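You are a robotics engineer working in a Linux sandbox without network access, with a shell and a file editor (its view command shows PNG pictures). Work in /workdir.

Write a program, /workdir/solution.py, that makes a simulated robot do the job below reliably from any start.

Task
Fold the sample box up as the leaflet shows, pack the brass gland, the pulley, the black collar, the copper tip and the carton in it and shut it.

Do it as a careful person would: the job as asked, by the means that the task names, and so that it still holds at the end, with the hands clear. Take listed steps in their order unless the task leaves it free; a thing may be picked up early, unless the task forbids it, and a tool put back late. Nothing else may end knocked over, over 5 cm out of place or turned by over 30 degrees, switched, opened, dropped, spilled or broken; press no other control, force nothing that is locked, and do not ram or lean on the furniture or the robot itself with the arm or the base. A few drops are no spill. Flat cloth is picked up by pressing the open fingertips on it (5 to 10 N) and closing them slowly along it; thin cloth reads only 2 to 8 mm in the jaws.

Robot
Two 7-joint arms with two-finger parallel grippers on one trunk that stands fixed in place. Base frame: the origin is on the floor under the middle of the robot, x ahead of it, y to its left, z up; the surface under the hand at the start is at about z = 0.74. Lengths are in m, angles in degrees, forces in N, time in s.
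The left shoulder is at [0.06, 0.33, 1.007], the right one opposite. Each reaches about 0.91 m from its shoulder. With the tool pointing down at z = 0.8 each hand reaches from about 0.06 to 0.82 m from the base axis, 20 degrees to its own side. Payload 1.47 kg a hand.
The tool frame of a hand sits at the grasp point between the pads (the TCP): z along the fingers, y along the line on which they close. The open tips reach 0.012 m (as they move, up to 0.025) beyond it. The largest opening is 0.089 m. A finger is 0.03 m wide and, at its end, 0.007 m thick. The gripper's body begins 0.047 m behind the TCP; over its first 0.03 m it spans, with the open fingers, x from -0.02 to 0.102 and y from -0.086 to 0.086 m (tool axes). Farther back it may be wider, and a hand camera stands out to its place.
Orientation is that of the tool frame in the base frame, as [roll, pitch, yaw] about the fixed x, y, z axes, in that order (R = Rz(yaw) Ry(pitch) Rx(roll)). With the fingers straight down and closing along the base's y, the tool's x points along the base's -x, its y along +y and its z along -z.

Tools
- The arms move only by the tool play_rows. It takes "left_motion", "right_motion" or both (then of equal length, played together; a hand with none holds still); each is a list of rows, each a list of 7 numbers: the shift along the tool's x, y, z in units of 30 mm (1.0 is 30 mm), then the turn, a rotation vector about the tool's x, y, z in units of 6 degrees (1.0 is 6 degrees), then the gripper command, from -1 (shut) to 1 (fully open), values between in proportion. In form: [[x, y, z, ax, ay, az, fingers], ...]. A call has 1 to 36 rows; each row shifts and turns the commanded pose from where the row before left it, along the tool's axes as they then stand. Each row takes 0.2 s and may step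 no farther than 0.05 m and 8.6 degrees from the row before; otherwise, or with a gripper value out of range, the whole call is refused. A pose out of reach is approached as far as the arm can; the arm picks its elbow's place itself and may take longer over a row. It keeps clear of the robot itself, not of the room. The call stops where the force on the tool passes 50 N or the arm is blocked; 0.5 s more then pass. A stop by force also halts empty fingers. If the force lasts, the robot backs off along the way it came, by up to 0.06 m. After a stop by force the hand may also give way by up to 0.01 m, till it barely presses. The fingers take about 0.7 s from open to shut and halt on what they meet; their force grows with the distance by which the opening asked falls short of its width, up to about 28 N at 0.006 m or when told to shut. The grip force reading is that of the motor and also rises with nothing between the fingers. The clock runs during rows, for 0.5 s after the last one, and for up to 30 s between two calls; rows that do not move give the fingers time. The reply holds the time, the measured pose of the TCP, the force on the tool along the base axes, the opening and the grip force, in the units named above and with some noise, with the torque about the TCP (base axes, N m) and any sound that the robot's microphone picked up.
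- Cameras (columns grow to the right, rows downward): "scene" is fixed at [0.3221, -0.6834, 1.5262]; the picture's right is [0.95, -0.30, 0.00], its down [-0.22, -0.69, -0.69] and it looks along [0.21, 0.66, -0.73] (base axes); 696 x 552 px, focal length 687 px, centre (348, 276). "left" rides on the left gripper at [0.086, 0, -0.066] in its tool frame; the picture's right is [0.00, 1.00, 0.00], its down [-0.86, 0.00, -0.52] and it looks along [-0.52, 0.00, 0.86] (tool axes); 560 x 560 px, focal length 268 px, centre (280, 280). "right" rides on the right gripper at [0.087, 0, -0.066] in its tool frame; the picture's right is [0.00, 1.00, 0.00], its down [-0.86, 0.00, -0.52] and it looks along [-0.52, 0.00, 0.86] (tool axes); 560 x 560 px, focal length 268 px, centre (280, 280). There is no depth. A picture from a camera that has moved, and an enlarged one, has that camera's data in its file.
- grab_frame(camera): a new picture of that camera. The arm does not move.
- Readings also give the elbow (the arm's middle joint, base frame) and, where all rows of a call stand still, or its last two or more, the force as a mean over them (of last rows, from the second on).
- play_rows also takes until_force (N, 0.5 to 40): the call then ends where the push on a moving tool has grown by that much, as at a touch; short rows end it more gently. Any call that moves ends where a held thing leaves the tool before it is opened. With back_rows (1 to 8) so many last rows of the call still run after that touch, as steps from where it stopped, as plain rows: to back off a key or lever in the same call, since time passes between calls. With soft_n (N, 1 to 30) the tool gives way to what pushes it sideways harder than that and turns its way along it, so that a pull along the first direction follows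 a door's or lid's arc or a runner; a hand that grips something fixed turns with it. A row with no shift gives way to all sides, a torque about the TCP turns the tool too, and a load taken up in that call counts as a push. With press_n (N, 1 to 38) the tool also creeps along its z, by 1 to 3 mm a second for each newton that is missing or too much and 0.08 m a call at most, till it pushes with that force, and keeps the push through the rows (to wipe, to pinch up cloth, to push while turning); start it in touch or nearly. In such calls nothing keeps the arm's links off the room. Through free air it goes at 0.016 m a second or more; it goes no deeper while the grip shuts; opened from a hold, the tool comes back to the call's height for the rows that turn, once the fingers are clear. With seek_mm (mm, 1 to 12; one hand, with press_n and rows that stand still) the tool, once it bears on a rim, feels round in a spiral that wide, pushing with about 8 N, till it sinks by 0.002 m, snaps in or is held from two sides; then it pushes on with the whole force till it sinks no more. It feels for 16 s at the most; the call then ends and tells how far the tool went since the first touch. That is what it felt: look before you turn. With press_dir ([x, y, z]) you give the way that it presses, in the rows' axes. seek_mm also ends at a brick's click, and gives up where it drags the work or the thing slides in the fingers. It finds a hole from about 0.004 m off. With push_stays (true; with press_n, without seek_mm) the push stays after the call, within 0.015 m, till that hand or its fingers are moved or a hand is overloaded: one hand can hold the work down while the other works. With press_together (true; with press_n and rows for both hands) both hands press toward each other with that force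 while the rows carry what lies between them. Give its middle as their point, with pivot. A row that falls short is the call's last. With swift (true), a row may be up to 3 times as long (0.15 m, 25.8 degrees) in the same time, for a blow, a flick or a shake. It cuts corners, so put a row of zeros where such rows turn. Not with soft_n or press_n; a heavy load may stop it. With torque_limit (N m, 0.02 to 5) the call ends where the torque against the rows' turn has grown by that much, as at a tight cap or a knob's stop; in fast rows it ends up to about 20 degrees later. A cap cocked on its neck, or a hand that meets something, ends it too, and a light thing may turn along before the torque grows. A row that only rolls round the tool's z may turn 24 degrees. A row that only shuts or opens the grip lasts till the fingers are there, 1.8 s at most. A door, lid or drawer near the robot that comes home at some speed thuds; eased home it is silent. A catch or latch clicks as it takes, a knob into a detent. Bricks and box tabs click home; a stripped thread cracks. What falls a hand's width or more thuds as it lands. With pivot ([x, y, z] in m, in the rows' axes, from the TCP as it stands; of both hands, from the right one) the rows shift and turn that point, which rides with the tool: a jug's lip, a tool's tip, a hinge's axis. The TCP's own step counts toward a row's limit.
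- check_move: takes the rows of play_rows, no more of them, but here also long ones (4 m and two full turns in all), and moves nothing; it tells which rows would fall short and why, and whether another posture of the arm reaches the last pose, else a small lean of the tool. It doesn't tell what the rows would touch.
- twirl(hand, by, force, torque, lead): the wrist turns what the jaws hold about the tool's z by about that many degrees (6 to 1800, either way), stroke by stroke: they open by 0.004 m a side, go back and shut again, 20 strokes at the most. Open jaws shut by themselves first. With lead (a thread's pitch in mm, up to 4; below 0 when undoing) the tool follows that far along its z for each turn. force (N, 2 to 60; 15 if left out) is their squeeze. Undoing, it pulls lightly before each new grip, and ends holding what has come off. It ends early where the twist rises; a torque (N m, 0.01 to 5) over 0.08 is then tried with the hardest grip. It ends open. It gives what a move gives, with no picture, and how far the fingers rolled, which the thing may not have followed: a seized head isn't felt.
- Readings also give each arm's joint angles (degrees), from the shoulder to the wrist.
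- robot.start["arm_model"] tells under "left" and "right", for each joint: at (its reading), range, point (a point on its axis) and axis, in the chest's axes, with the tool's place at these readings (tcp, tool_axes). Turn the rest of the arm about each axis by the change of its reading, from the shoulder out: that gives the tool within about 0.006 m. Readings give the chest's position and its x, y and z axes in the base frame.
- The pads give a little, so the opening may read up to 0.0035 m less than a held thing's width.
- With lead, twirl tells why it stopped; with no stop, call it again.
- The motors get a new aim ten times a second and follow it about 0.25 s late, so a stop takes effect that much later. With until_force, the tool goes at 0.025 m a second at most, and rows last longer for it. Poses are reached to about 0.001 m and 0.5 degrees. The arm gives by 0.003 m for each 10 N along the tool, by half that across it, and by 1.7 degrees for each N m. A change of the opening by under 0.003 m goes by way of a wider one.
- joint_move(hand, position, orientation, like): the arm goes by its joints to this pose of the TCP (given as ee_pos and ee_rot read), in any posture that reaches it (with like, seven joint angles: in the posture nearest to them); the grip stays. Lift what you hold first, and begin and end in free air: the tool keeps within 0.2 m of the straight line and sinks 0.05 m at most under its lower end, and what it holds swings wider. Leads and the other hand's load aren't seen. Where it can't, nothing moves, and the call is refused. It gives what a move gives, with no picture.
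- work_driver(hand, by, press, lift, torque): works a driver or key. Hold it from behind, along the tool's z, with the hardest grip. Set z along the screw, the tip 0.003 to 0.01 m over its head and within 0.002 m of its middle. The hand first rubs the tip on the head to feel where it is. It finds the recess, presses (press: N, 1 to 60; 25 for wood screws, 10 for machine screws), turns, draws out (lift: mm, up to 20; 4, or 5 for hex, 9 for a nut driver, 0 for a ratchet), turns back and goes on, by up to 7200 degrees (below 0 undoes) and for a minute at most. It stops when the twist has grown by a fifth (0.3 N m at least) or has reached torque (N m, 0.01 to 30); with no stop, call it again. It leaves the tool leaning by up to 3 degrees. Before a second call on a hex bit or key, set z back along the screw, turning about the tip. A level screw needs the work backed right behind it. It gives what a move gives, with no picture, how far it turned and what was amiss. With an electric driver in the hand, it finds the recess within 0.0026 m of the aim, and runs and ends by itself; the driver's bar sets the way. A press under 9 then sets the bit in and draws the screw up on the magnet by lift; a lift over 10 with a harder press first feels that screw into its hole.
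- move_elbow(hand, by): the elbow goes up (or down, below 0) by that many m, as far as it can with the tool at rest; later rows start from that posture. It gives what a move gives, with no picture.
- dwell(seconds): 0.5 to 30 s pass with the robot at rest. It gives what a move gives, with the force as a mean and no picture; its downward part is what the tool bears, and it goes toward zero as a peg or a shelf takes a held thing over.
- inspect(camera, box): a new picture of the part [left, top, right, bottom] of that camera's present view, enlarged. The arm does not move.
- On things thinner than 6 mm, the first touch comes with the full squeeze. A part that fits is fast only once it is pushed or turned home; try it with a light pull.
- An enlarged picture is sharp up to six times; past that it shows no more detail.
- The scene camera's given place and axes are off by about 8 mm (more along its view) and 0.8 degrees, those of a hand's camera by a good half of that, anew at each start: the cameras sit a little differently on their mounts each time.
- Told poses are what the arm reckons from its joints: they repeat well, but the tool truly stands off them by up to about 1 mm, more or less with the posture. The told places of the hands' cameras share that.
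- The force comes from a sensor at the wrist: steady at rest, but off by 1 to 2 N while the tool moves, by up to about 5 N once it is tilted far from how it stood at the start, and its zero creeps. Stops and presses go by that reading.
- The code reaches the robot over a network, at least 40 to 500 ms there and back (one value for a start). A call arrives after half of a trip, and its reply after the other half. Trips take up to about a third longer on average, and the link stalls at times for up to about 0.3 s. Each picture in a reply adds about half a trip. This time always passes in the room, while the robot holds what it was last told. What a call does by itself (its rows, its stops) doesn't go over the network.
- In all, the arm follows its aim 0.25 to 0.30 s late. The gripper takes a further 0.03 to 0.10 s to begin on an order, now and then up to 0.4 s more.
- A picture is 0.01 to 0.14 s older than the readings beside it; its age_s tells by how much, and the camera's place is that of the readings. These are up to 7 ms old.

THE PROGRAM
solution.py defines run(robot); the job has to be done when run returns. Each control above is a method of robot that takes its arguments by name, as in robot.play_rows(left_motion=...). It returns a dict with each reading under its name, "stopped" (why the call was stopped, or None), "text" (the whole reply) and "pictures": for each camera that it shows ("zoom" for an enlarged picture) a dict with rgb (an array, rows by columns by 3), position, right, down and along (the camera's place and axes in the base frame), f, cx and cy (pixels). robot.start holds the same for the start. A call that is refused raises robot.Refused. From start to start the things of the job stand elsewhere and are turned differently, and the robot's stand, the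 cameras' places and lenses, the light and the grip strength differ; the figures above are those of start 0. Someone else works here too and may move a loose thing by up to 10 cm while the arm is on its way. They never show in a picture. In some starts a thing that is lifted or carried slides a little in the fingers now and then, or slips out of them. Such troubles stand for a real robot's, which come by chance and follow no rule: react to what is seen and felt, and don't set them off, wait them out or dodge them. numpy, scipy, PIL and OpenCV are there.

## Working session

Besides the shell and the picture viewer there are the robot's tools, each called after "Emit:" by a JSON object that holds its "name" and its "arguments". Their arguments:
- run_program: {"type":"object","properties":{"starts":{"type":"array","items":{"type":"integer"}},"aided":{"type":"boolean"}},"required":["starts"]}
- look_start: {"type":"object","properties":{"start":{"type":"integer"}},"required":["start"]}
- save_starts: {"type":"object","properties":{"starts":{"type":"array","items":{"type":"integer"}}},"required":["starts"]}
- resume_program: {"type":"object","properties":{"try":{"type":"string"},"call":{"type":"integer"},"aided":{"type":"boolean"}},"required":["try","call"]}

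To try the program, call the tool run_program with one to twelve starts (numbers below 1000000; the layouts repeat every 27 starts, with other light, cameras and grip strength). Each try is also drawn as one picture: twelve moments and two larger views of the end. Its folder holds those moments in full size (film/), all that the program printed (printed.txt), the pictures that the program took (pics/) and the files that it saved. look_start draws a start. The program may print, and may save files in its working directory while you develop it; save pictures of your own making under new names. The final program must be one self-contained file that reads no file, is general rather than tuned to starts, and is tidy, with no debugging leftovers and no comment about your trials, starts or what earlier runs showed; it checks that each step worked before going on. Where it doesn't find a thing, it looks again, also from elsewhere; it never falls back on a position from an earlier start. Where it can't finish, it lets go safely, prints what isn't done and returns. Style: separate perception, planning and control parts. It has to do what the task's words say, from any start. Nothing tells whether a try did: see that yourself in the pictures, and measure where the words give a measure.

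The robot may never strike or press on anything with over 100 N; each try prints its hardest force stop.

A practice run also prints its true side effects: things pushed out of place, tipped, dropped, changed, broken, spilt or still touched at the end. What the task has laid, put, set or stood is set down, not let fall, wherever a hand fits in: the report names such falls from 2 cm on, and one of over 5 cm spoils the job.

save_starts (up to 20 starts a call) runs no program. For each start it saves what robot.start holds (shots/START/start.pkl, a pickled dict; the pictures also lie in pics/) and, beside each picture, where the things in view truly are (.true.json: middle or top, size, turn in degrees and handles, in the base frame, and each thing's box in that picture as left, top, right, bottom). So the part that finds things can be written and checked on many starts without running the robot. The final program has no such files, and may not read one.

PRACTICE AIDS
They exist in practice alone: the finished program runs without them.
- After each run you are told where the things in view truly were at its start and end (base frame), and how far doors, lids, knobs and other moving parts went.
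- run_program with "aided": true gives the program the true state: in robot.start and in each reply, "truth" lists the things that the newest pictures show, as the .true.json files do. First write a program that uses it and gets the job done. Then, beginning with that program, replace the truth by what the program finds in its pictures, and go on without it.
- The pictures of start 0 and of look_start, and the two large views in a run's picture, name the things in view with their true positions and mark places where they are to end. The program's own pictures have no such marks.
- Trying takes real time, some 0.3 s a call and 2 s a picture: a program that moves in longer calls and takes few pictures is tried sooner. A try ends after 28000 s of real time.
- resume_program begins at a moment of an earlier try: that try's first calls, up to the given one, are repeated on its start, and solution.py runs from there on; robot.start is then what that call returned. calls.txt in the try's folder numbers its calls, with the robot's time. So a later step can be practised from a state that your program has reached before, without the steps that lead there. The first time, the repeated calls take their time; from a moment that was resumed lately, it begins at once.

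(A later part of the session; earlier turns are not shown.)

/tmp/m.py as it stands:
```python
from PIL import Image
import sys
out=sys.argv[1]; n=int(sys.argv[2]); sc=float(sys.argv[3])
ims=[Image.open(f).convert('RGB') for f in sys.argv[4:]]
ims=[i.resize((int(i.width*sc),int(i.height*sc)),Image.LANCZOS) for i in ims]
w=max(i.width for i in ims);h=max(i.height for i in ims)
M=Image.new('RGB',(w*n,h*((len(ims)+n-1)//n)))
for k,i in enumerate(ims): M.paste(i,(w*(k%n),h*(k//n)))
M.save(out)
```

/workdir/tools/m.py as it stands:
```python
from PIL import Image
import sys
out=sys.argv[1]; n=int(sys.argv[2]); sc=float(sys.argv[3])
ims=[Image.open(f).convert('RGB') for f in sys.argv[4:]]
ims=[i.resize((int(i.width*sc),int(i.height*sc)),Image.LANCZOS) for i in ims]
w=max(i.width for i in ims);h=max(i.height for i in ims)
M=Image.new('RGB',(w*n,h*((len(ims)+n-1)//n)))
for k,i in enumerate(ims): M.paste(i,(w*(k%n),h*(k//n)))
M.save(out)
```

View /tmp/a.png

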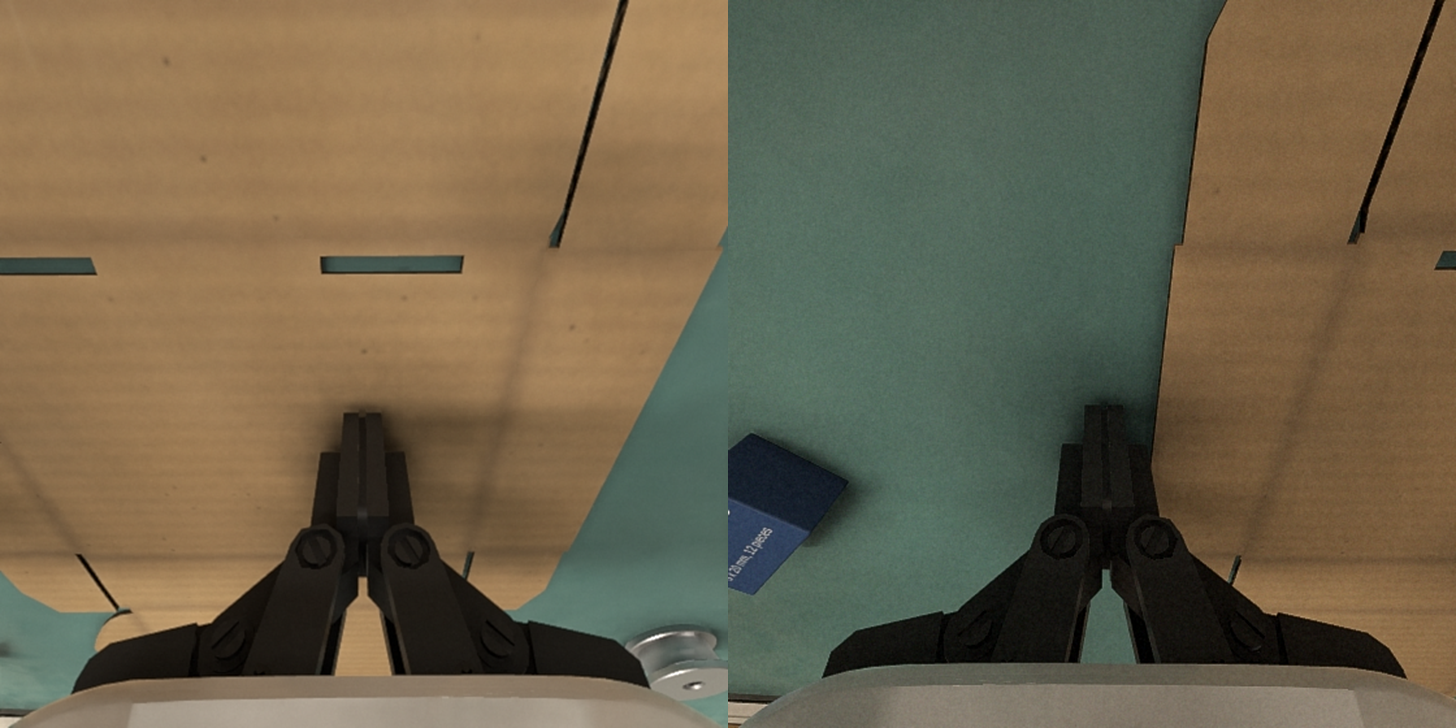

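```bash
cd /workdir; cat > dev/lib0.py <<'E'
import time, re, numpy as np
from PIL import Image
from scipy.spatial.transform import Rotation as Rot
np.set_printoptions(precision=1,suppress=True,linewidth=200)
def rpy(r): return Rot.from_euler('xyz',r,degrees=True).as_matrix()
def rz(a): return Rot.from_euler('z',a,degrees=True).as_matrix()
def rx(a): return Rot.from_euler('x',a,degrees=True).as_matrix()
def ry(a): return Rot.from_euler('y',a,degrees=True).as_matrix()
def sind(a): return np.sin(np.radians(a))
def cosd(a): return np.cos(np.radians(a))
DOWN=np.diag([-1.,1,-1])
def reach(gap): return 59.1+55*np.sqrt(1-((gap/2-9)/55)**2)+61-150
def V(*a): return np.array(a,float)
class Bot:
    """mm everywhere. A waypoint is (tcp, R, gap) in the base frame."""
    def __init__(s,robot):
        s.r=robot; s.last=robot.start; s.T={}; s.upd(robot.start); s.n=0
        s.cmd={h:(*s.meas(h),min(89,robot.start[h+'_finger_gap']*1000)) for h in('left','right')}
        s.c,s.B=s.box()
    def upd(s,o):
        if 'left_ee_pos' in o: s.last=o
        for t in o.get('truth',[]): s.T[t['name']]=t
        return o
    def meas(s,h): return np.array(s.last[h+'_ee_pos'])*1000,rpy(s.last[h+'_ee_rot'])
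    def F(s,h): return s.B.T@np.array(s.last[h+'_ft_force'])
    def rows(s,h,wps):
        p,R,_=s.cmd[h]; out=[]
        for (q,Q,g) in wps:
            out.append([float(x) for x in list(R.T@(q-p)/30)+list(np.degrees(Rot.from_matrix(R.T@Q).as_rotvec())/6)+[np.clip(g/44.5-1,-1,1)]]); p,R=q,Q
        return out
    def P(s,pt,R,gap,tip=(0,0,0)):
        """box frame point pt for the tool point tip, counted from the middle between the fingertips"""
        Q=s.B@R
        return (s.c+s.B@V(*pt)-Q@(V(*tip)+[0,0,reach(gap)]),Q,gap)
    def tip(s,h,tip=(0,0,0)):
        p,R=s.meas(h); return s.B.T@(p+R@(V(*tip)+[0,0,reach(s.last[h+'_finger_gap']*1000)])-s.c)
    def dense(s,h,wps,step,ang,frm=None):
        out=[]; p,R,g0=frm or s.cmd[h]
        for q,Q,g in wps:
            rv=Rot.from_matrix(R.T@Q).as_rotvec()
            n=max(1,int(np.ceil(max(np.linalg.norm(q-p)/step,np.degrees(np.linalg.norm(rv))/ang)-1e-6)))
            out+=[(p+(q-p)*k/n,R@Rot.from_rotvec(rv*k/n).as_matrix(),g0+(g-g0)*k/n) for k in range(1,n+1)]
            p,R,g0=q,Q,g
        return out
    def go(s,left=None,right=None,step=40,ang=8,quiet=False,**kw):
        D={h:s.dense(h,w if isinstance(w,list) else [w],step,ang) for h,w in(('left',left),('right',right)) if w is not None}
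        n=max(len(w) for w in D.values())
        for h in D: D[h]+=[D[h][-1]]*(n-len(D[h]))
        for i in range(0,n,36):
            part={h:w[i:i+36] for h,w in D.items()}
            o=s.upd(s.r.play_rows(**{h+'_motion':s.rows(h,w) for h,w in part.items()},**kw)); s.n+=1
            m=re.search(r'row (\d+)',o['stopped'] or '')
            for h,w in part.items():
                if o['stopped'] and m:
                    k=int(m.group(1))-1; a=w[k-1] if k else s.cmd[h]; e=w[k]
                    if 'on the row' in o['stopped']:
                        best=None
                        for j in range(k+1):
                            a=w[j-1] if j else s.cmd[h]; e=w[j]
                            d=e[0]-a[0]; f=np.clip((s.meas(h)[0]-a[0])@d/max(d@d,1e-9),0,1); q=a[0]+f*d
                            dist=np.linalg.norm(q-s.meas(h)[0])
                            if best is None or dist<=best[0]+1e-6: best=(dist,(q,a[1]@Rot.from_rotvec(f*Rot.from_matrix(a[1].T@e[1]).as_rotvec()).as_matrix(),e[2]))
                        s.cmd[h]=best[1]
                    else: s.cmd[h]=(*s.meas(h),e[2])
                else:
                    s.cmd[h]=w[-1]
                    if 'press_n' in kw:
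                        p,R,g=w[-1]; z=R[:,2]; s.cmd[h]=(p+z*(z@(s.meas(h)[0]-p)),R,g)
                    elif np.linalg.norm(o[h+'_ft_force'])<1.5:
                        p,R,g=w[-1]; e=s.meas(h)[0]-p
                        if np.linalg.norm(e)>3: print('   !! off',h,e)
                        else: s.cmd[h]=(p+0.25*e,R,g)
            if not quiet or o['stopped']: s.report(D,o)
            if o['stopped']: break
        return o
    def report(s,hs,o):
        extra=[l for l in o['text'].split('\n') if not re.match(r'(left|right)[_ ]|chest|time_s|stopped',l)]
        print(s.n,'t%.0f'%o['time_s'],*[f"{h[0].upper()} tip{s.tip(h)} F{s.F(h)} g{o[h+'_finger_gap']*1000:.1f}" for h in hs],(o['stopped'] or '')[:60],s.angles(),*extra)
    def angles(s): 
        sh=lambda n:''.join(w[0] for w in n[11:].split())
        c,B=s.box(); d=s.B.T@(c-s.c); b=s.T['sample box']
        return ' '.join(f"{sh(n)}={t['now']:.0f}" for n,t in s.T.items() if 'now' in t and abs(t['now'])>0.5)+f" box({d[0]:.0f},{d[1]:.0f},{b['centre'][2]*1000-741:.0f};{np.degrees(np.arctan2((s.B.T@B)[1,0],(s.B.T@B)[0,0])):.0f},{b['tilt']})"
    def box(s):
        b=s.T['sample box']; c=np.array(b['centre'])*1000; c[2]=740
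        return c,rz(b['yaw']+90)
    def sync(s): s.c,s.B=s.box()
    def rel(s,h,d,gap=None): p,R,g=s.cmd[h]; return (p+s.B@V(*d),R,g if gap is None else gap)
    def snap(s,cam,name,at=None,size=200):
        box=None
        if at is not None:
            pic=s.r.start['pictures']['scene']; d=(s.c+s.B@V(*at))/1000-pic['position']; z=d@pic['along']
            x=pic['cx']+pic['f']*(d@pic['right'])/z; y=pic['cy']+pic['f']*(d@pic['down'])/z; r=pic['f']*size/2000/z
            box=[int(max(0,x-r*1.26)),int(max(0,y-r)),int(min(696,x+r*1.26)),int(min(552,y+r))]
        o=s.upd(s.r.inspect(camera=cam,box=box) if box else s.r.grab_frame(camera=cam)); s.n+=1
        pic=list(o['pictures'].values())[0]; Image.fromarray(pic['rgb']).save(name+'.png'); return pic
E
cat > dev/e2.py <<'E'
def run(robot):
    b=Bot(robot)
    b.go(right=b.P((0,-190,120),rz(100)@DOWN@ry(-50),30))
    b.snap('scene','f1',(0,-190,150),140)
    b.go(right=b.P((0,-190,120),rz(10)@DOWN@rx(0),30))
    b.snap('scene','f2',(0,-190,150),140)
    b.go(right=b.P((0,-170,40),DOWN,0),left=b.P((0,40,60),DOWN,0))
    for t in (0,10,20,30,45,55):
        R=rx(t)@DOWN
        b.go(right=b.P((0,-170,12+t/3),R,0),quiet=True)
        b.go(right=b.P((0,-170,-5),R,0),until_force=2)
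        b.go(right=b.rel('right',(0,0,20)),quiet=True)
    b.go(left=b.P((0,50,10),rx(-15)@DOWN,0))
    b.go(left=b.P((0,50,-5),rx(-15)@DOWN,0),until_force=3)
    b.go(left=b.rel('left',(0,0,-4)))
    G=60; R=rx(6)@DOWN; tp=(0,-G/2,0)
    b.go(right=b.P((0,-140,20),R,G,tp))
    b.go(right=b.P((0,-140,-5),R,G,tp),until_force=2)
    b.go(right=b.rel('right',(0,0,-0.5)))
    b.go(right=b.rel('right',(0,15,0)),until_force=6,step=3)
    b.go(right=b.rel('right',(0,1,0)))
    print(b.tip('right',tp))
    p0=b.tip('right',tp); c0=b.cmd['right']
    for a in (3,6,10,15,20,30):
        b.go(right=(c0[0]+b.B@V(0,45*(1-cosd(a)),45*sind(a)),c0[1],G),step=2)
    b.snap('scene','f3',(0,-100,20),250)
    b.snap('right','f4')
E
cat dev/lib0.py dev/e2.py > solution.py
cat > tools/last.sh <<'E'
d=$(ls -d /workdir/runs/*|tail -1); echo $d; cut -c1-${1:-260} $d/printed.txt
E
chmod +x tools/last.sh
```

```text
(no output)
```

Emit:
{"name": "run_program", "arguments": {"starts": [11], "aided": true}}

```text
start 11: the program ran to its end; ended at 51 s after 39 calls; force stops 0; side effects: sample box is still touched; picture: runs/005_start11/film.png
truly, at the start (base frame, m): sample box middle [0.503, 0.021, 0.741], turned -101.0 degrees; brass gland middle [0.526, 0.219, 0.753], turned -54.0 degrees; sample box inside top [0.505, 0.021, 0.743], turned -101.0 degrees; pulley middle [0.592, 0.441, 0.75], turned -177.0 degrees; black collar middle [0.609, 0.279, 0.749], turned 46.0 degrees; copper tip middle [0.416, -0.266, 0.755], turned 46.0 degrees; carton middle [0.558, -0.275, 0.751], turned 36.0 degrees; sample box right side middle [0.483, -0.086, 0.741], turned to 0.0 degrees (shut 90.0, open 0.0); sample box right front ear middle [0.39, -0.069, 0.741], turned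 to -0.0 degrees (shut 90.0, open 0.0); sample box right back ear middle [0.572, -0.103, 0.741], turned to 0.0 degrees (shut 90.0, open 0.0); sample box left front ear middle [0.43, 0.146, 0.741], turned to -0.0 degrees (shut 90.0, open 0.0); sample box left side middle [0.523, 0.128, 0.741], turned to 0.0 degrees (shut 90.0, open 0.0); sample box front wall middle [0.413, 0.038, 0.741], turned to -0.0 degrees (shut 90.0, open 0.0); sample box wall top middle [0.387, 0.043, 0.741], turned to -0.0 degrees (shut 90.0, open 0.0); sample box inner wall middle [0.362, 0.047, 0.741], turned to 0.0 degrees (shut 90.0, open 0.0); sample box back wall middle [0.593, 0.004, 0.741], turned to -0.0 degrees (shut 90.0, open 0.0)
truly, at the end (base frame, m): sample box middle [0.504, 0.021, 0.741], turned -101.0 degrees; brass gland middle [0.526, 0.219, 0.753], turned -54.0 degrees; sample box inside top [0.505, 0.021, 0.743], turned -101.0 degrees; pulley middle [0.592, 0.441, 0.75], turned -177.0 degrees; black collar middle [0.609, 0.279, 0.749], turned 46.0 degrees; copper tip middle [0.416, -0.266, 0.755], turned 46.0 degrees; carton middle [0.558, -0.275, 0.751], turned 36.0 degrees; sample box left side middle [0.524, 0.128, 0.742], turned to 0.0 degrees (shut 90.0, open 0.0); sample box right side middle [0.483, -0.086, 0.742], turned to 0.0 degrees (shut 90.0, open 0.0); sample box right back ear middle [0.573, -0.103, 0.742], turned to 0.0 degrees (shut 90.0, open 0.0); sample box left back ear middle [0.613, 0.111, 0.742], turned to 0.0 degrees (shut 90.0, open 0.0); sample box back wall middle [0.594, 0.004, 0.741], turned to 0.0 degrees (shut 90.0, open 0.0); sample box front wall middle [0.413, 0.038, 0.742], turned to 0.0 degrees (shut 90.0, open 0.0); sample box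 left front ear middle [0.431, 0.146, 0.742], turned to 0.0 degrees (shut 90.0, open 0.0); sample box right front ear middle [0.391, -0.069, 0.742], turned to 0.0 degrees (shut 90.0, open 0.0); sample box wall top middle [0.388, 0.043, 0.742], turned to -0.0 degrees (shut 90.0, open 0.0)
truly, parts that move: sample box right side turns from 90 (shut) to 0 (open) degrees: 0 at the start, 0 to 0 on the way, 0 at the end; sample box right front ear turns from 90 (shut) to 0 (open) degrees: -0 at the start, -0 to -0 on the way, 0 at the end; sample box right back ear turns from 90 (shut) to 0 (open) degrees: 0 at the start, 0 to 0 on the way, 0 at the end; sample box left front ear turns from 90 (shut) to 0 (open) degrees: -0 at the start, -0 to -0 on the way, 0 at the end; sample box left side turns from 90 (shut) to 0 (open) degrees: 0 at the start, 0 to 0 on the way, 0 at the end; sample box front wall turns from 90 (shut) to 0 (open) degrees: -0 at the start, -0 to -0 on the way, 0 at the end; sample box wall top turns from 90 (shut) to 0 (open) degrees: -0 at the start, -0 to -0 on the way, -0 at the end; sample box inner wall turns from 90 (shut) to 0 (open) degrees: 0 at the start, 0 to 0 on the way, -0 at the end
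6] g0.0 R tip[ -16.6 -186.5   86. ] F[ 0.6  0.3 -0.5] g0.0   box(0,0,0;-0,0)
   !! off right [-20.6 -13.5  46.3]
   !! off right [-24.6 -16.8  47.3]
7 t11 R tip[ -26.5 -196.2   43.5] F[ 0.6  0.3 -0.3] g0.0   box(0,0,0;-0,0)
   !! off right [-19.7 -13.2  46. ]
   !! off right [-21.9 -12.2  47.6]
   !! off right [-26.7 -14.9  48.2]
10 t15 R tip[ -27.  -195.2   43.2] F[ 0.2 -0.1  0.1] g0.0   box(0,0,0;-0,0)
   !! off right [-20.8 -12.8  47.9]
   !! off right [-22.1 -10.8  49.3]
   !! off right [-28.9 -14.8  49.9]
13 t19 R tip[ -27.2 -196.    43.6] F[-0.2 -0.2  0.3] g0.0   box(0,0,0;-0,0)
   !! off right [-23.3 -10.7  48.7]
   !! off right [-23.5  -9.6  49.6]
   !! off right [-30.6 -14.   50.3]
16 t22 R tip[ -27.1 -195.6   42.8] F[-0.4 -0.7  0.6] g0.0   box(0,0,0;-0,0)
   !! off right [-25.  -11.   49.4]
19 t26 R tip[ -26.8 -195.8   43.6] F[-0.7 -1.3  0.9] g0.0   box(0,0,0;-0,0)
22 t30 R tip[ -26.8 -194.9   43.4] F[-0.7 -1.3  0.8] g0.0   box(0,0,0;-0,0)
24 t32 L tip[-0.1 51.4  9.4] F[ 0.4  0.1 -0.3] g0.0   box(0,0,0;-0,0)
25 t34 L tip[ 0.5 49.4  3.9] F[-0.6 -0.7  1.9] g0.0 stopped in row 1 (left hand): the force on the tool changed   box(0,0,0;-0,0)
26 t34 L tip[ 0.6 49.9  3.1] F[-1.3 -0.1  6.4] g0.0   box(1,0,0;-0,0)
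   !! off right [  3.7 -26.   29.3]
27 t37 R tip[   4.8 -139.5   53. ] F[ 0.2 -0.1 -0.1] g60.5   box(1,0,0;-0,0)
   !! off right [ -2.7 -29.   30.1]
28 t40 R tip[  -0.9 -143.6   28.8] F[ 0.2 -0.2 -0.3] g60.5   box(1,0,0;-0,0)
   !! off right [ -2.7 -29.1  30.6]
29 t41 R tip[  -0.9 -143.7   28.8] F[ 0.3 -0.  -0.2] g60.5   box(1,0,0;-0,0)
   !! off right [  4.1 -32.3  26.2]
30 t42 R tip[   6.3 -130.6   24.4] F[ 0.3 -0.1 -0.1] g60.5   box(1,0,0;-0,0)
   !! off right [  4.1 -32.1  26.2]
31 t43 R tip[   6.3 -129.4   24.4] F[ 0.3  0.1 -0.1] g60.5   box(1,0,0;-0,0)
[  -7.1 -155.7   29.8]
   !! off right [  5.2 -31.8  26.2]
32 t44 R tip[   7.3 -128.8   26.7] F[ 0.3 -0.  -0.1] g60.5   box(1,0,0;-0,0)
   !! off right [  5.8 -32.2  26.2]
33 t45 R tip[   8.1 -128.8   29. ] F[ 0.2  0.1 -0.2] g60.5   box(1,0,0;-0,0)
   !! off right [  6.7 -31.5  25.6]
34 t46 R tip[   8.8 -127.6   31.5] F[ 0.7  0.2 -0.2] g60.5   box(1,0,0;-0,0)
   !! off right [  7.5 -31.3  25.3]
35 t47 R tip[   9.6 -126.4   35. ] F[ 0.4 -0.1 -0.1] g60.5   box(1,0,0;-0,0)
   !! off right [  9.  -30.3  24.9]
36 t48 R tip[  10.8 -124.    38.4] F[ 0.2 -0.2 -0.2] g60.5   box(1,0,0;-0,0)
   !! off right [ 11.9 -30.1  24. ]
37 t50 R tip[  13.7 -119.9   44.7] F[ 0.3 -0.  -0.3] g60.5   box(1,0,0;-0,0)
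```

```bash
cd /workdir; tools/last.sh; d=$(ls -d runs/*|tail -1); python3 tools/m.py /tmp/a.png 2 0.9 $d/f[1-4].png
```

```text
/workdir/runs/005_start11
1 t2 R tip[  -7.3 -188.3  169.9] F[-0.4 -1.8  1. ] g48.2   box(0,0,0;-0,0)
   !! off right [ 0.6  7.6 46.9]
3 t6 R tip[  -6.5 -187.5  168.1] F[ 0.6 -0.2 -0.1] g30.2   box(0,0,0;-0,0)
   !! off right [-13.   -9.2  44.8]
5 t9 L tip[-0.1 39.5 60.9] F[ 0.8 -0.1  0.6] g0.0 R tip[ -16.6 -186.5   86. ] F[ 0.6  0.3 -0.5] g0.0   box(0,0,0;-0,0)
   !! off right [-20.6 -13.5  46.3]
   !! off right [-24.6 -16.8  47.3]
7 t11 R tip[ -26.5 -196.2   43.5] F[ 0.6  0.3 -0.3] g0.0   box(0,0,0;-0,0)
   !! off right [-19.7 -13.2  46. ]
   !! off right [-21.9 -12.2  47.6]
   !! off right [-26.7 -14.9  48.2]
10 t15 R tip[ -27.  -195.2   43.2] F[ 0.2 -0.1  0.1] g0.0   box(0,0,0;-0,0)
   !! off right [-20.8 -12.8  47.9]
   !! off right [-22.1 -10.8  49.3]
   !! off right [-28.9 -14.8  49.9]
13 t19 R tip[ -27.2 -196.    43.6] F[-0.2 -0.2  0.3] g0.0   box(0,0,0;-0,0)
   !! off right [-23.3 -10.7  48.7]
   !! off right [-23.5  -9.6  49.6]
   !! off right [-30.6 -14.   50.3]
16 t22 R tip[ -27.1 -195.6   42.8] F[-0.4 -0.7  0.6] g0.0   box(0,0,0;-0,0)
   !! off right [-25.  -11.   49.4]
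19 t26 R tip[ -26.8 -195.8   43.6] F[-0.7 -1.3  0.9] g0.0   box(0,0,0;-0,0)
22 t30 R tip[ -26.8 -194.9   43.4] F[-0.7 -1.3  0.8] g0.0   box(0,0,0;-0,0)
24 t32 L tip[-0.1 51.4  9.4] F[ 0.4  0.1 -0.3] g0.0   box(0,0,0;-0,0)
25 t34 L tip[ 0.5 49.4  3.9] F[-0.6 -0.7  1.9] g0.0 stopped in row 1 (left hand): the force on the tool changed   box(0,0,0;-0,0)
26 t34 L tip[ 0.6 49.9  3.1] F[-1.3 -0.1  6.4] g0.0   box(1,0,0;-0,0)
   !! off right [  3.7 -26.   29.3]
27 t37 R tip[   4.8 -139.5   53. ] F[ 0.2 -0.1 -0.1] g60.5   box(1,0,0;-0,0)
   !! off right [ -2.7 -29.   30.1]
28 t40 R tip[  -0.9 -143.6   28.8] F[ 0.2 -0.2 -0.3] g60.5   box(1,0,0;-0,0)
   !! off right [ -2.7 -29.1  30.6]
29 t41 R tip[  -0.9 -143.7   28.8] F[ 0.3 -0.  -0.2] g60.5   box(1,0,0;-0,0)
   !! off right [  4.1 -32.3  26.2]
30 t42 R tip[   6.3 -130.6   24.4] F[ 0.3 -0.1 -0.1] g60.5   box(1,0,0;-0,0)
   !! off right [  4.1 -32.1  26.2]
31 t43 R tip[   6.3 -129.4   24.4] F[ 0.3  0.1 -0.1] g60.5   box(1,0,0;-0,0)
[  -7.1 -155.7   29.8]
   !! off right [  5.2 -31.8  26.2]
32 t44 R tip[   7.3 -128.8   26.7] F[ 0.3 -0.  -0.1] g60.5   box(1,0,0;-0,0)
   !! off right [  5.8 -32.2  26.2]
33 t45 R tip[   8.1 -128.8   29. ] F[ 0.2  0.1 -0.2] g60.5   box(1,0,0;-0,0)
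   !! off right [  6.7 -31.5  25.6]
34 t46 R tip[   8.8 -127.6   31.5] F[ 0.7  0.2 -0.2] g60.5   box(1,0,0;-0,0)
   !! off right [  7.5 -31.3  25.3]
35 t47 R tip[   9.6 -126.4   35. ] F[ 0.4 -0.1 -0.1] g60.5   box(1,0,0;-0,0)
   !! off right [  9.  -30.3  24.9]
36 t48 R tip[  10.8 -124.    38.4] F[ 0.2 -0.2 -0.2] g60.5   box(1,0,0;-0,0)
   !! off right [ 11.9 -30.1  24. ]
37 t50 R tip[  13.7 -119.9   44.7] F[ 0.3 -0.  -0.3] g60.5   box(1,0,0;-0,0)
```

View /tmp/a.png

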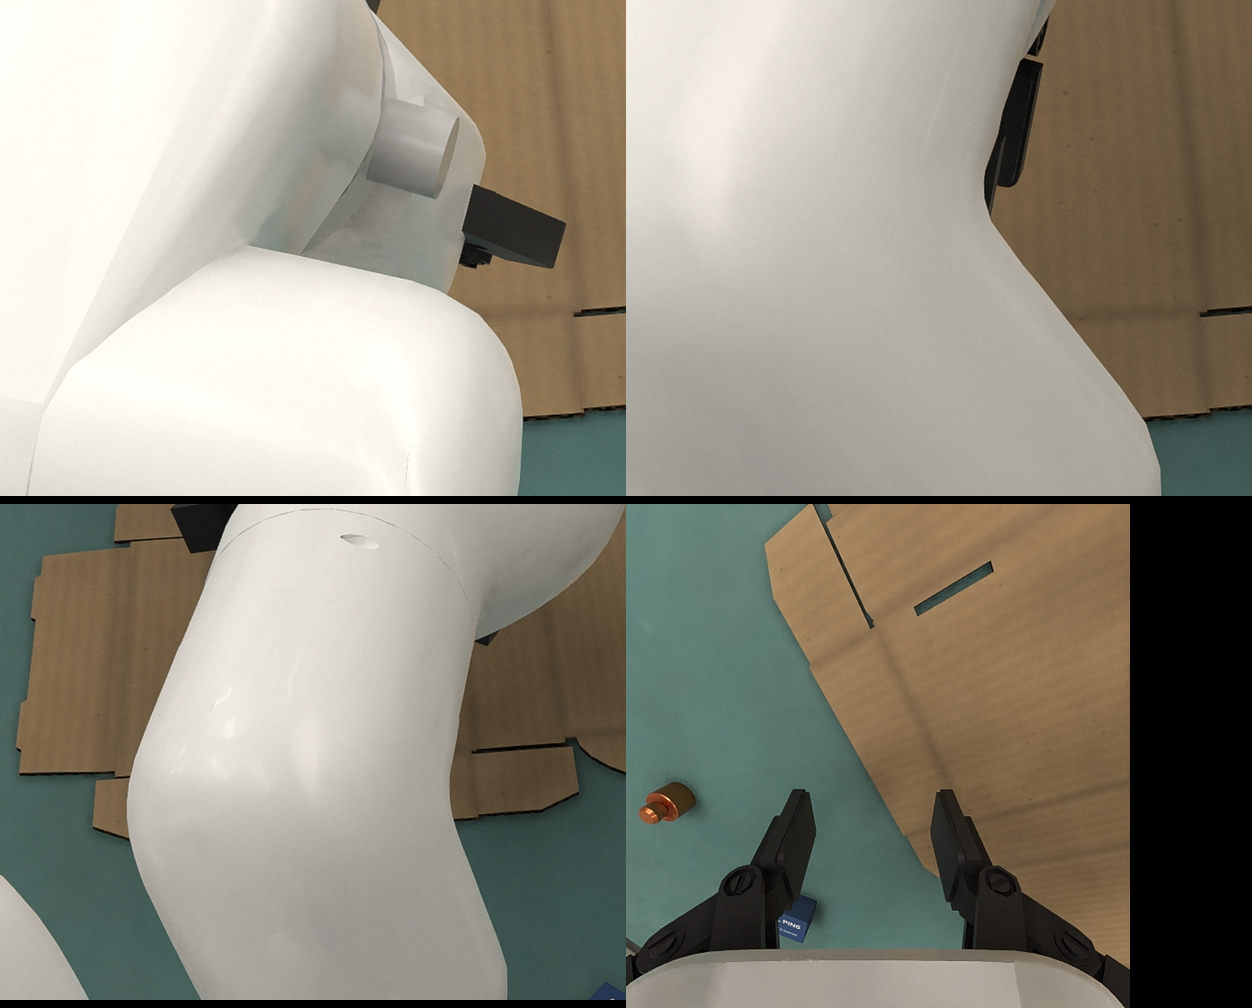

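```bash
cd /workdir; python3 - <<'E'
s=open('dev/lib0.py').read()
s=s.replace("""                        if np.linalg.norm(e)>3: print('   !! off',h,e)
""","""                        if np.linalg.norm(e)>4: print('   !! off',h,e,o['text'].split('chest axes')[-1][60:]); s.cmd[h]=(*s.meas(h),g)
""")
s=s.replace("""if not re.match(r'(left|right)[_ ]|chest|time_s|stopped',l)]""","""if not re.match(r'(left|right)(_| joints allow)|chest|time_s|stopped',l)]""")
open('dev/lib0.py','w').write(s)
s=open('dev/e2.py').read()
s=s.replace("""    b.go(right=b.P((0,-190,120),rz(100)@DOWN@ry(-50),30))
    b.snap('scene','f1',(0,-190,150),140)
    b.go(right=b.P((0,-190,120),rz(10)@DOWN@rx(0),30))
    b.snap('scene','f2',(0,-190,150),140)
""","""    b.go(left=b.P((0,40,100),DOWN,30),right=b.P((0,-250,250),DOWN,0))
    b.snap('scene','f1',(0,40,130),120)
    b.go(left=b.P((0,40,100),rz(80)@DOWN,30))
    b.snap('scene','f2',(0,40,130),120)
""")
open('dev/e2.py','w').write(s)
E
cat dev/lib0.py dev/e2.py > solution.py
```

```text
(no output)
```

Emit:
{"name": "run_program", "arguments": {"starts": [11], "aided": true}}

```text
start 11: the program ran to its end; ended at 51 s after 39 calls; force stops 0; side effects: sample box is still touched; picture: runs/006_start11/film.png
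truly, at the start (base frame, m): sample box middle [0.503, 0.021, 0.741], turned -101.0 degrees; brass gland middle [0.526, 0.219, 0.753], turned -54.0 degrees; sample box inside top [0.505, 0.021, 0.743], turned -101.0 degrees; pulley middle [0.592, 0.441, 0.75], turned -177.0 degrees; black collar middle [0.609, 0.279, 0.749], turned 46.0 degrees; copper tip middle [0.416, -0.266, 0.755], turned 46.0 degrees; carton middle [0.558, -0.275, 0.751], turned 36.0 degrees; sample box right side middle [0.483, -0.086, 0.741], turned to 0.0 degrees (shut 90.0, open 0.0); sample box right front ear middle [0.39, -0.069, 0.741], turned to -0.0 degrees (shut 90.0, open 0.0); sample box right back ear middle [0.572, -0.103, 0.741], turned to 0.0 degrees (shut 90.0, open 0.0); sample box left front ear middle [0.43, 0.146, 0.741], turned to -0.0 degrees (shut 90.0, open 0.0); sample box left side middle [0.523, 0.128, 0.741], turned to 0.0 degrees (shut 90.0, open 0.0); sample box front wall middle [0.413, 0.038, 0.741], turned to -0.0 degrees (shut 90.0, open 0.0); sample box wall top middle [0.387, 0.043, 0.741], turned to -0.0 degrees (shut 90.0, open 0.0); sample box inner wall middle [0.362, 0.047, 0.741], turned to 0.0 degrees (shut 90.0, open 0.0); sample box back wall middle [0.593, 0.004, 0.741], turned to -0.0 degrees (shut 90.0, open 0.0)
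truly, at the end (base frame, m): sample box middle [0.504, 0.021, 0.741], turned -101.0 degrees; brass gland middle [0.526, 0.219, 0.753], turned -54.0 degrees; sample box inside top [0.505, 0.021, 0.743], turned -101.0 degrees; pulley middle [0.592, 0.441, 0.75], turned -177.0 degrees; black collar middle [0.609, 0.279, 0.749], turned 46.0 degrees; copper tip middle [0.416, -0.266, 0.755], turned 46.0 degrees; carton middle [0.558, -0.275, 0.751], turned 36.0 degrees; sample box right side middle [0.483, -0.086, 0.741], turned to 0.0 degrees (shut 90.0, open 0.0); sample box left side middle [0.524, 0.128, 0.742], turned to 0.0 degrees (shut 90.0, open 0.0); sample box right front ear middle [0.391, -0.069, 0.742], turned to -0.0 degrees (shut 90.0, open 0.0); sample box right back ear middle [0.573, -0.103, 0.742], turned to 0.0 degrees (shut 90.0, open 0.0); sample box left back ear middle [0.614, 0.111, 0.742], turned to 0.0 degrees (shut 90.0, open 0.0); sample box back wall middle [0.594, 0.004, 0.741], turned to 0.0 degrees (shut 90.0, open 0.0); sample box front wall middle [0.414, 0.038, 0.742], turned to 0.0 degrees (shut 90.0, open 0.0); sample box left front ear middle [0.431, 0.146, 0.742], turned to 0.0 degrees (shut 90.0, open 0.0); sample box wall top middle [0.388, 0.043, 0.742], turned to -0.0 degrees (shut 90.0, open 0.0)
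truly, parts that move: sample box right side turns from 90 (shut) to 0 (open) degrees: 0 at the start, 0 to 0 on the way, 0 at the end; sample box right front ear turns from 90 (shut) to 0 (open) degrees: -0 at the start, -0 to -0 on the way, -0 at the end; sample box right back ear turns from 90 (shut) to 0 (open) degrees: 0 at the start, 0 to 0 on the way, 0 at the end; sample box left front ear turns from 90 (shut) to 0 (open) degrees: -0 at the start, -0 to -0 on the way, 0 at the end; sample box left side turns from 90 (shut) to 0 (open) degrees: 0 at the start, 0 to 0 on the way, 0 at the end; sample box front wall turns from 90 (shut) to 0 (open) degrees: -0 at the start, -0 to -0 on the way, 0 at the end; sample box wall top turns from 90 (shut) to 0 (open) degrees: -0 at the start, -0 to -0 on the way, -0 at the end; sample box inner wall turns from 90 (shut) to 0 (open) degrees: 0 at the start, 0 to 0 on the way, 0 at the end
1 t2 L tip[-0.5 38.6 98.7] F[ 0.3 -0.1  0.1] g29.9 R tip[  -0.2 -250.2  250.3] F[ 0.  -0.2  0. ] g0.0   box(0,0,0;-0,0)
3 t5 L tip[-0.2 39.6 99.4] F[ 0.3  0.1 -0.2] g29.9   box(0,0,0;-0,0)
5 t9 L tip[-0.1 40.  59.4] F[ 0.  -0.1 -0.2] g0.0 R tip[  -0.1 -170.8   39.9] F[-0.2 -0.2  0. ] g0.0   box(0,0,0;-0,0)
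7 t11 R tip[   0.  -169.8    0.2] F[0.2 0.  0.2] g0.0 stopped in row 1 (right hand): the force on the tool changed  box(0,0,0;-0,0)
10 t15 R tip[   0.2 -170.1    0.8] F[-1.  -1.2  2.1] g0.0 stopped in row 1 (right hand): the force on the tool changed  box(0,0,0;-0,0)
13 t19 R tip[   0.8 -170.6    1.5] F[-0.9 -1.3  2.1] g0.0 stopped in row 1 (right hand): the force on the tool changed  box(0,0,0;-0,0)
16 t23 R tip[  -0.2 -169.6    2.6] F[-1.3 -2.1  2.7] g0.0 stopped in row 1 (right hand): the force on the tool changed  box(0,0,0;-0,0)
19 t27 R tip[   0.  -170.1    3.6] F[-0.6 -2.5  2.2] g0.0 stopped in row 1 (right hand): the force on the tool changed  box(0,0,0;-0,0)
22 t31 R tip[  -0.6 -170.1    6. ] F[-0.8 -2.4  2.6] g0.0 stopped in row 1 (right hand): the force on the tool changed  box(0,0,0;-0,0)
24 t33 L tip[-0.1 48.2 10.8] F[ 0.2 -0.2  0. ] g0.0   box(0,0,0;-0,0)
25 t35 L tip[-0.2 47.9  3.7] F[-0.2 -0.5  0.8] g0.0 stopped in row 1 (left hand): the force on the tool changed   box(0,0,0;-0,0)
26 t36 L tip[-0.2 48.2  3.4] F[-2.3 -0.7  6.9] g0.0   box(0,0,0;-0,0)
27 t38 R tip[  -0.3 -109.8   23.5] F[-0.5 -0.3  0.1] g60.5   box(1,0,0;-0,0)
28 t40 R tip[  -0.6 -110.1    4.1] F[-0.7 -0.   1.4] g60.5 stopped in row 1 (right hand): the force on the tool changed  box(1,0,0;-0,0)
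29 t40 R tip[  -0.5 -110.5    4.2] F[-0.6  0.2  1.2] g60.5   box(1,0,0;-0,0)
30 t42 R tip[   0.2 -102.6    3.9] F[-0.6 -0.3  0.7] g60.5 stopped in row 5 (right hand): the force on the tool changed  box(1,0,0;-0,0)
31 t43 R tip[   0.4 -102.1    3.7] F[-0.8 -1.9  2.8] g60.8   box(1,0,0;-0,0)
[   0.4 -132.     0.7]
32 t44 R tip[  -0.2 -101.     6.1] F[-0.3 -0.5  0.1] g60.5   box(1,0,0;-0,0)
33 t45 R tip[  -0.1 -102.3    8.2] F[-0.3 -0.3  0.2] g60.5   box(1,0,0;-0,0)
34 t46 R tip[  -0.2 -101.4   11.2] F[-0.1 -0.3  0.1] g60.5   box(1,0,0;-0,0)
35 t47 R tip[  -0.1 -100.1   14.8] F[-0.2 -0.4  0.1] g60.5   box(1,0,0;-0,0)
36 t49 R tip[ -0.2 -98.6  19. ] F[-0.4 -0.5  0. ] g60.5   box(1,0,0;-0,0)
37 t50 R tip[ -0.  -95.1  26.7] F[-0.3 -0.5  0.1] g60.5   box(1,0,0;-0,0)
```

```bash
cd /workdir; tools/last.sh | head -24; d=$(ls -d runs/*|tail -1); python3 tools/m.py /tmp/a.png 2 0.9 $d/f[1-4].png
```

```text
/workdir/runs/006_start11
1 t2 L tip[-0.5 38.6 98.7] F[ 0.3 -0.1  0.1] g29.9 R tip[  -0.2 -250.2  250.3] F[ 0.  -0.2  0. ] g0.0   box(0,0,0;-0,0)
3 t5 L tip[-0.2 39.6 99.4] F[ 0.3  0.1 -0.2] g29.9   box(0,0,0;-0,0)
5 t9 L tip[-0.1 40.  59.4] F[ 0.  -0.1 -0.2] g0.0 R tip[  -0.1 -170.8   39.9] F[-0.2 -0.2  0. ] g0.0   box(0,0,0;-0,0)
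7 t11 R tip[   0.  -169.8    0.2] F[0.2 0.  0.2] g0.0 stopped in row 1 (right hand): the force on the tool changed  box(0,0,0;-0,0)
10 t15 R tip[   0.2 -170.1    0.8] F[-1.  -1.2  2.1] g0.0 stopped in row 1 (right hand): the force on the tool changed  box(0,0,0;-0,0)
13 t19 R tip[   0.8 -170.6    1.5] F[-0.9 -1.3  2.1] g0.0 stopped in row 1 (right hand): the force on the tool changed  box(0,0,0;-0,0)
16 t23 R tip[  -0.2 -169.6    2.6] F[-1.3 -2.1  2.7] g0.0 stopped in row 1 (right hand): the force on the tool changed  box(0,0,0;-0,0)
19 t27 R tip[   0.  -170.1    3.6] F[-0.6 -2.5  2.2] g0.0 stopped in row 1 (right hand): the force on the tool changed  box(0,0,0;-0,0)
22 t31 R tip[  -0.6 -170.1    6. ] F[-0.8 -2.4  2.6] g0.0 stopped in row 1 (right hand): the force on the tool changed  box(0,0,0;-0,0)
24 t33 L tip[-0.1 48.2 10.8] F[ 0.2 -0.2  0. ] g0.0   box(0,0,0;-0,0)
25 t35 L tip[-0.2 47.9  3.7] F[-0.2 -0.5  0.8] g0.0 stopped in row 1 (left hand): the force on the tool changed   box(0,0,0;-0,0)
26 t36 L tip[-0.2 48.2  3.4] F[-2.3 -0.7  6.9] g0.0   box(0,0,0;-0,0)
27 t38 R tip[  -0.3 -109.8   23.5] F[-0.5 -0.3  0.1] g60.5   box(1,0,0;-0,0)
28 t40 R tip[  -0.6 -110.1    4.1] F[-0.7 -0.   1.4] g60.5 stopped in row 1 (right hand): the force on the tool changed  box(1,0,0;-0,0)
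29 t40 R tip[  -0.5 -110.5    4.2] F[-0.6  0.2  1.2] g60.5   box(1,0,0;-0,0)
30 t42 R tip[   0.2 -102.6    3.9] F[-0.6 -0.3  0.7] g60.5 stopped in row 5 (right hand): the force on the tool changed  box(1,0,0;-0,0)
31 t43 R tip[   0.4 -102.1    3.7] F[-0.8 -1.9  2.8] g60.8   box(1,0,0;-0,0)
[   0.4 -132.     0.7]
32 t44 R tip[  -0.2 -101.     6.1] F[-0.3 -0.5  0.1] g60.5   box(1,0,0;-0,0)
33 t45 R tip[  -0.1 -102.3    8.2] F[-0.3 -0.3  0.2] g60.5   box(1,0,0;-0,0)
34 t46 R tip[  -0.2 -101.4   11.2] F[-0.1 -0.3  0.1] g60.5   box(1,0,0;-0,0)
35 t47 R tip[  -0.1 -100.1   14.8] F[-0.2 -0.4  0.1] g60.5   box(1,0,0;-0,0)
36 t49 R tip[ -0.2 -98.6  19. ] F[-0.4 -0.5  0. ] g60.5   box(1,0,0;-0,0)
```

View /tmp/a.png

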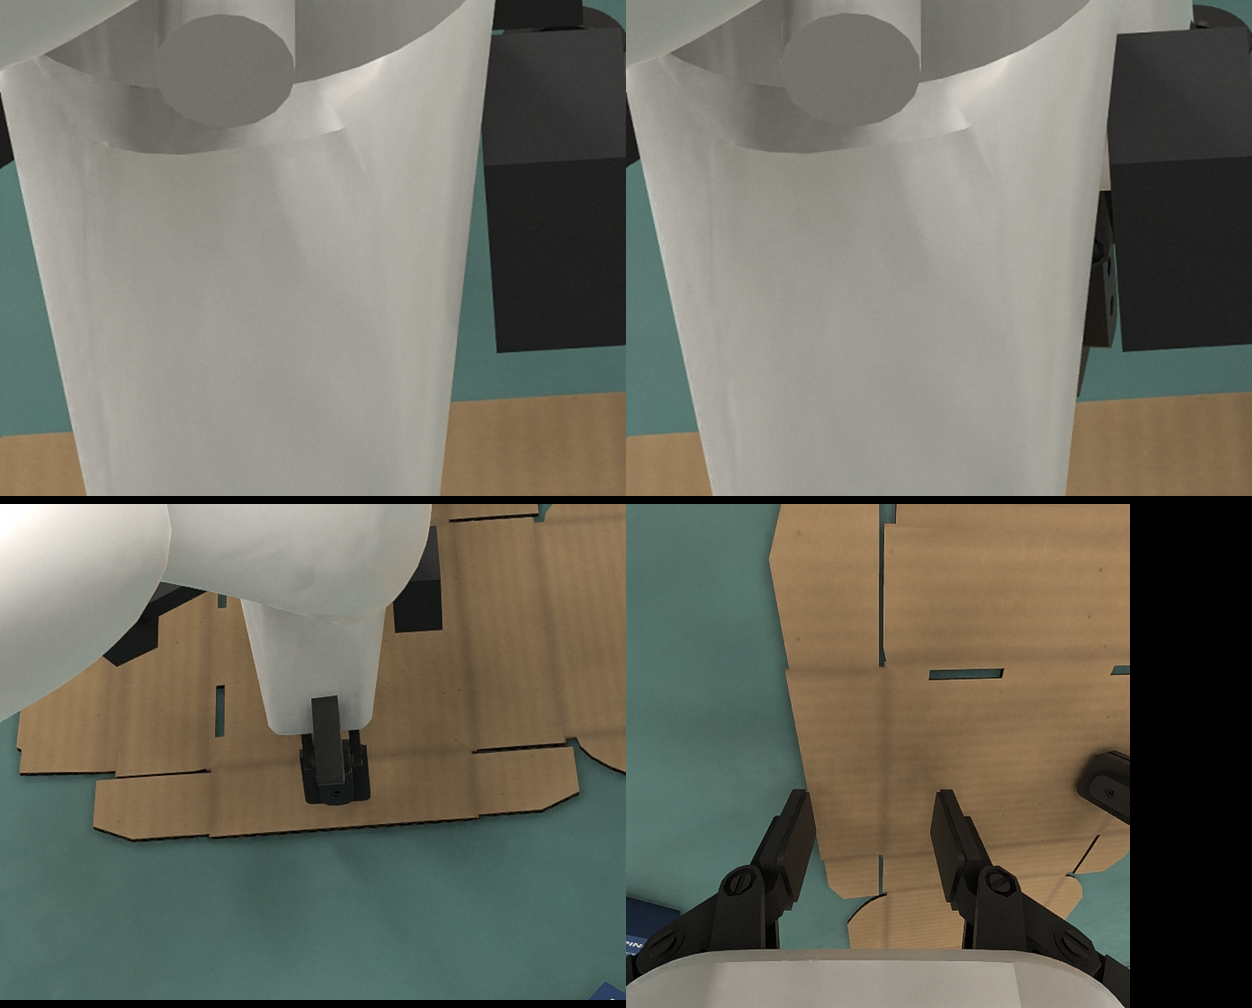

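```bash
cd /workdir; python3 - <<'E'
s=open('dev/lib0.py').read()
s=s.replace("""        s.c,s.B=s.box()
    def upd""","""        s.scene=robot.start.get('pictures',{}).get('scene')
        if 'sample box' not in s.T: s.scene=s.upd(robot.grab_frame(camera='scene'))['pictures']['scene']
        s.c,s.B=s.box()
    def upd""")
s=s.replace("pic=s.r.start['pictures']['scene']; d=","""s.scene=s.scene or s.upd(s.r.grab_frame(camera='scene'))['pictures']['scene']
            pic=s.scene; d=""")
s=s.replace("p,R,g=w[-1]; z=R[:,2];","p,R,g=w[-1]; z=R@V(*kw.get('press_dir',(0,0,1))); z/=np.linalg.norm(z);")
open('dev/lib0.py','w').write(s)
E
cat > dev/e3.py <<'E'
def run(robot):
    b=Bot(robot); G=60; tp=(0,-G/2,0)
    b.cmd['right']=(*b.cmd['right'][:2],G)
    d=[float(x) for x in b.cmd['right'][1].T@b.B@V(0,1,0)]
    b.go(right=[b.rel('right',(0,0,0))]*4,press_n=7,press_dir=d)
    for k in range(5):
        b.go(right=b.rel('right',(0,0,3)),step=1,press_n=7,press_dir=d)
        print(b.tip('right',tp),b.F('left'))
    b.snap('right','f4')
E
cat dev/lib0.py dev/e3.py > solution.py; sed -n 28,33p runs/006_start11/calls.txt
```

```text
28 39.5 s play_rows
29 40.4 s play_rows
30 42.0 s play_rows
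31 42.9 s play_rows
32 43.9 s play_rows
33 45.0 s play_rows
```

Emit:
{"name": "resume_program", "arguments": {"try": "006_start11", "call": 31, "aided": true}}

```text
start 11: the program ran to its end; ended at 51 s after 7 calls; force stops 0; side effects: sample box is still touched; picture: runs/007_start11/film.png
truly, at the start (base frame, m): sample box middle [0.503, 0.021, 0.741], turned -101.0 degrees; brass gland middle [0.526, 0.219, 0.753], turned -54.0 degrees; sample box inside top [0.505, 0.021, 0.743], turned -101.0 degrees; pulley middle [0.592, 0.441, 0.75], turned -177.0 degrees; black collar middle [0.609, 0.279, 0.749], turned 46.0 degrees; copper tip middle [0.416, -0.266, 0.755], turned 46.0 degrees; carton middle [0.558, -0.275, 0.751], turned 36.0 degrees; sample box right side middle [0.483, -0.086, 0.741], turned to 0.0 degrees (shut 90.0, open 0.0); sample box right front ear middle [0.39, -0.069, 0.741], turned to -0.0 degrees (shut 90.0, open 0.0); sample box right back ear middle [0.572, -0.103, 0.741], turned to 0.0 degrees (shut 90.0, open 0.0); sample box left front ear middle [0.43, 0.146, 0.741], turned to -0.0 degrees (shut 90.0, open 0.0); sample box left side middle [0.523, 0.128, 0.741], turned to 0.0 degrees (shut 90.0, open 0.0); sample box front wall middle [0.413, 0.038, 0.741], turned to -0.0 degrees (shut 90.0, open 0.0); sample box wall top middle [0.387, 0.043, 0.741], turned to -0.0 degrees (shut 90.0, open 0.0); sample box inner wall middle [0.362, 0.047, 0.741], turned to 0.0 degrees (shut 90.0, open 0.0); sample box back wall middle [0.593, 0.004, 0.741], turned to -0.0 degrees (shut 90.0, open 0.0)
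truly, at the end (base frame, m): sample box middle [0.506, 0.03, 0.741], turned -102.0 degrees; brass gland middle [0.526, 0.219, 0.753], turned -54.0 degrees; sample box inside top [0.508, 0.03, 0.743], turned -102.0 degrees; pulley middle [0.592, 0.441, 0.75], turned -177.0 degrees; black collar middle [0.609, 0.279, 0.749], turned 46.0 degrees; copper tip middle [0.416, -0.266, 0.755], turned 46.0 degrees; carton middle [0.558, -0.275, 0.751], turned 36.0 degrees; sample box right side middle [0.485, -0.077, 0.741], turned to -0.0 degrees (shut 90.0, open 0.0); sample box left side middle [0.528, 0.137, 0.742], turned to 0.0 degrees (shut 90.0, open 0.0); sample box front wall middle [0.416, 0.049, 0.742], turned to 0.0 degrees (shut 90.0, open 0.0); sample box back wall middle [0.596, 0.012, 0.741], turned to -0.0 degrees (shut 90.0, open 0.0); sample box right back ear middle [0.574, -0.095, 0.742], turned to 0.0 degrees (shut 90.0, open 0.0); sample box right front ear middle [0.392, -0.058, 0.742], turned to 0.0 degrees (shut 90.0, open 0.0); sample box left back ear middle [0.617, 0.119, 0.742], turned to 0.0 degrees (shut 90.0, open 0.0); sample box left front ear middle [0.436, 0.156, 0.742], turned to 0.0 degrees (shut 90.0, open 0.0); sample box wall top middle [0.391, 0.054, 0.742], turned to -0.0 degrees (shut 90.0, open 0.0)
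truly, parts that move: sample box right side turns from 90 (shut) to 0 (open) degrees: 0 at the start, 0 to 0 on the way, -0 at the end; sample box right front ear turns from 90 (shut) to 0 (open) degrees: -0 at the start, -0 to -0 on the way, 0 at the end; sample box right back ear turns from 90 (shut) to 0 (open) degrees: 0 at the start, 0 to 0 on the way, 0 at the end; sample box left front ear turns from 90 (shut) to 0 (open) degrees: -0 at the start, -0 to -0 on the way, 0 at the end; sample box left side turns from 90 (shut) to 0 (open) degrees: 0 at the start, 0 to 0 on the way, 0 at the end; sample box front wall turns from 90 (shut) to 0 (open) degrees: -0 at the start, -0 to -0 on the way, 0 at the end; sample box wall top turns from 90 (shut) to 0 (open) degrees: -0 at the start, -0 to -0 on the way, -0 at the end; sample box inner wall turns from 90 (shut) to 0 (open) degrees: 0 at the start, 0 to 0 on the way, 0 at the end
1 t44 R tip[ -0.8 -96.1   3.9] F[-0.2 -1.   0.6] g60.5   box(0,5,1;-0,0)
2 t46 R tip[ -1.2 -89.8   6.5] F[-0.2 -0.4  0.4] g60.5   box(0,9,1;-1,0)
[  -1.1 -119.7    3.3] [ 0.  -0.2  0.5]
3 t47 R tip[ -1.4 -81.6   9.5] F[-0.2 -0.4  0.1] g60.5   box(0,9,1;-1,0)
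[  -1.3 -111.5    6.3] [-0.  -0.4  0.3]
4 t48 R tip[ -0.7 -73.4  12.1] F[-0.2 -0.4  0.1] g60.5   box(0,9,0;-1,0)
[  -0.6 -103.3    8.9] [ 0.1 -0.3  0.5]
5 t49 R tip[ -1.5 -64.8  15.2] F[-0.4 -0.4  0. ] g60.5   box(0,9,0;-1,0)
[ -1.5 -94.7  12. ] [ 0.2 -0.1  0.4]
6 t51 R tip[ -1.2 -57.1  18.7] F[-0.3 -0.4  0. ] g60.5   box(0,9,0;-1,0)
[ -1.2 -87.   15.5] [ 0.1 -0.3  0.4]
```

```bash
cd /workdir; cat > dev/e3.py <<'E'
def run(robot):
    b=Bot(robot); G=60; tp=(0,-G/2,0)
    b.cmd['right']=(*b.cmd['right'][:2],G)
    print(b.F('left'))
    b.go(left=[b.rel('left',(0,0,0))]*5,press_n=25,push_stays=True)
    d=[float(x) for x in b.cmd['right'][1].T@b.B@V(0,1,0)]
    b.go(right=[b.rel('right',(0,0,0))]*5,press_n=7,press_dir=d)
    for k in range(6):
        b.go(right=b.rel('right',(0,0,3)),step=1,press_n=7,press_dir=d)
        print(b.tip('right',tp),b.F('left'))
    b.snap('right','f4')
E
cat dev/lib0.py dev/e3.py > solution.py
```

```text
(no output)
```

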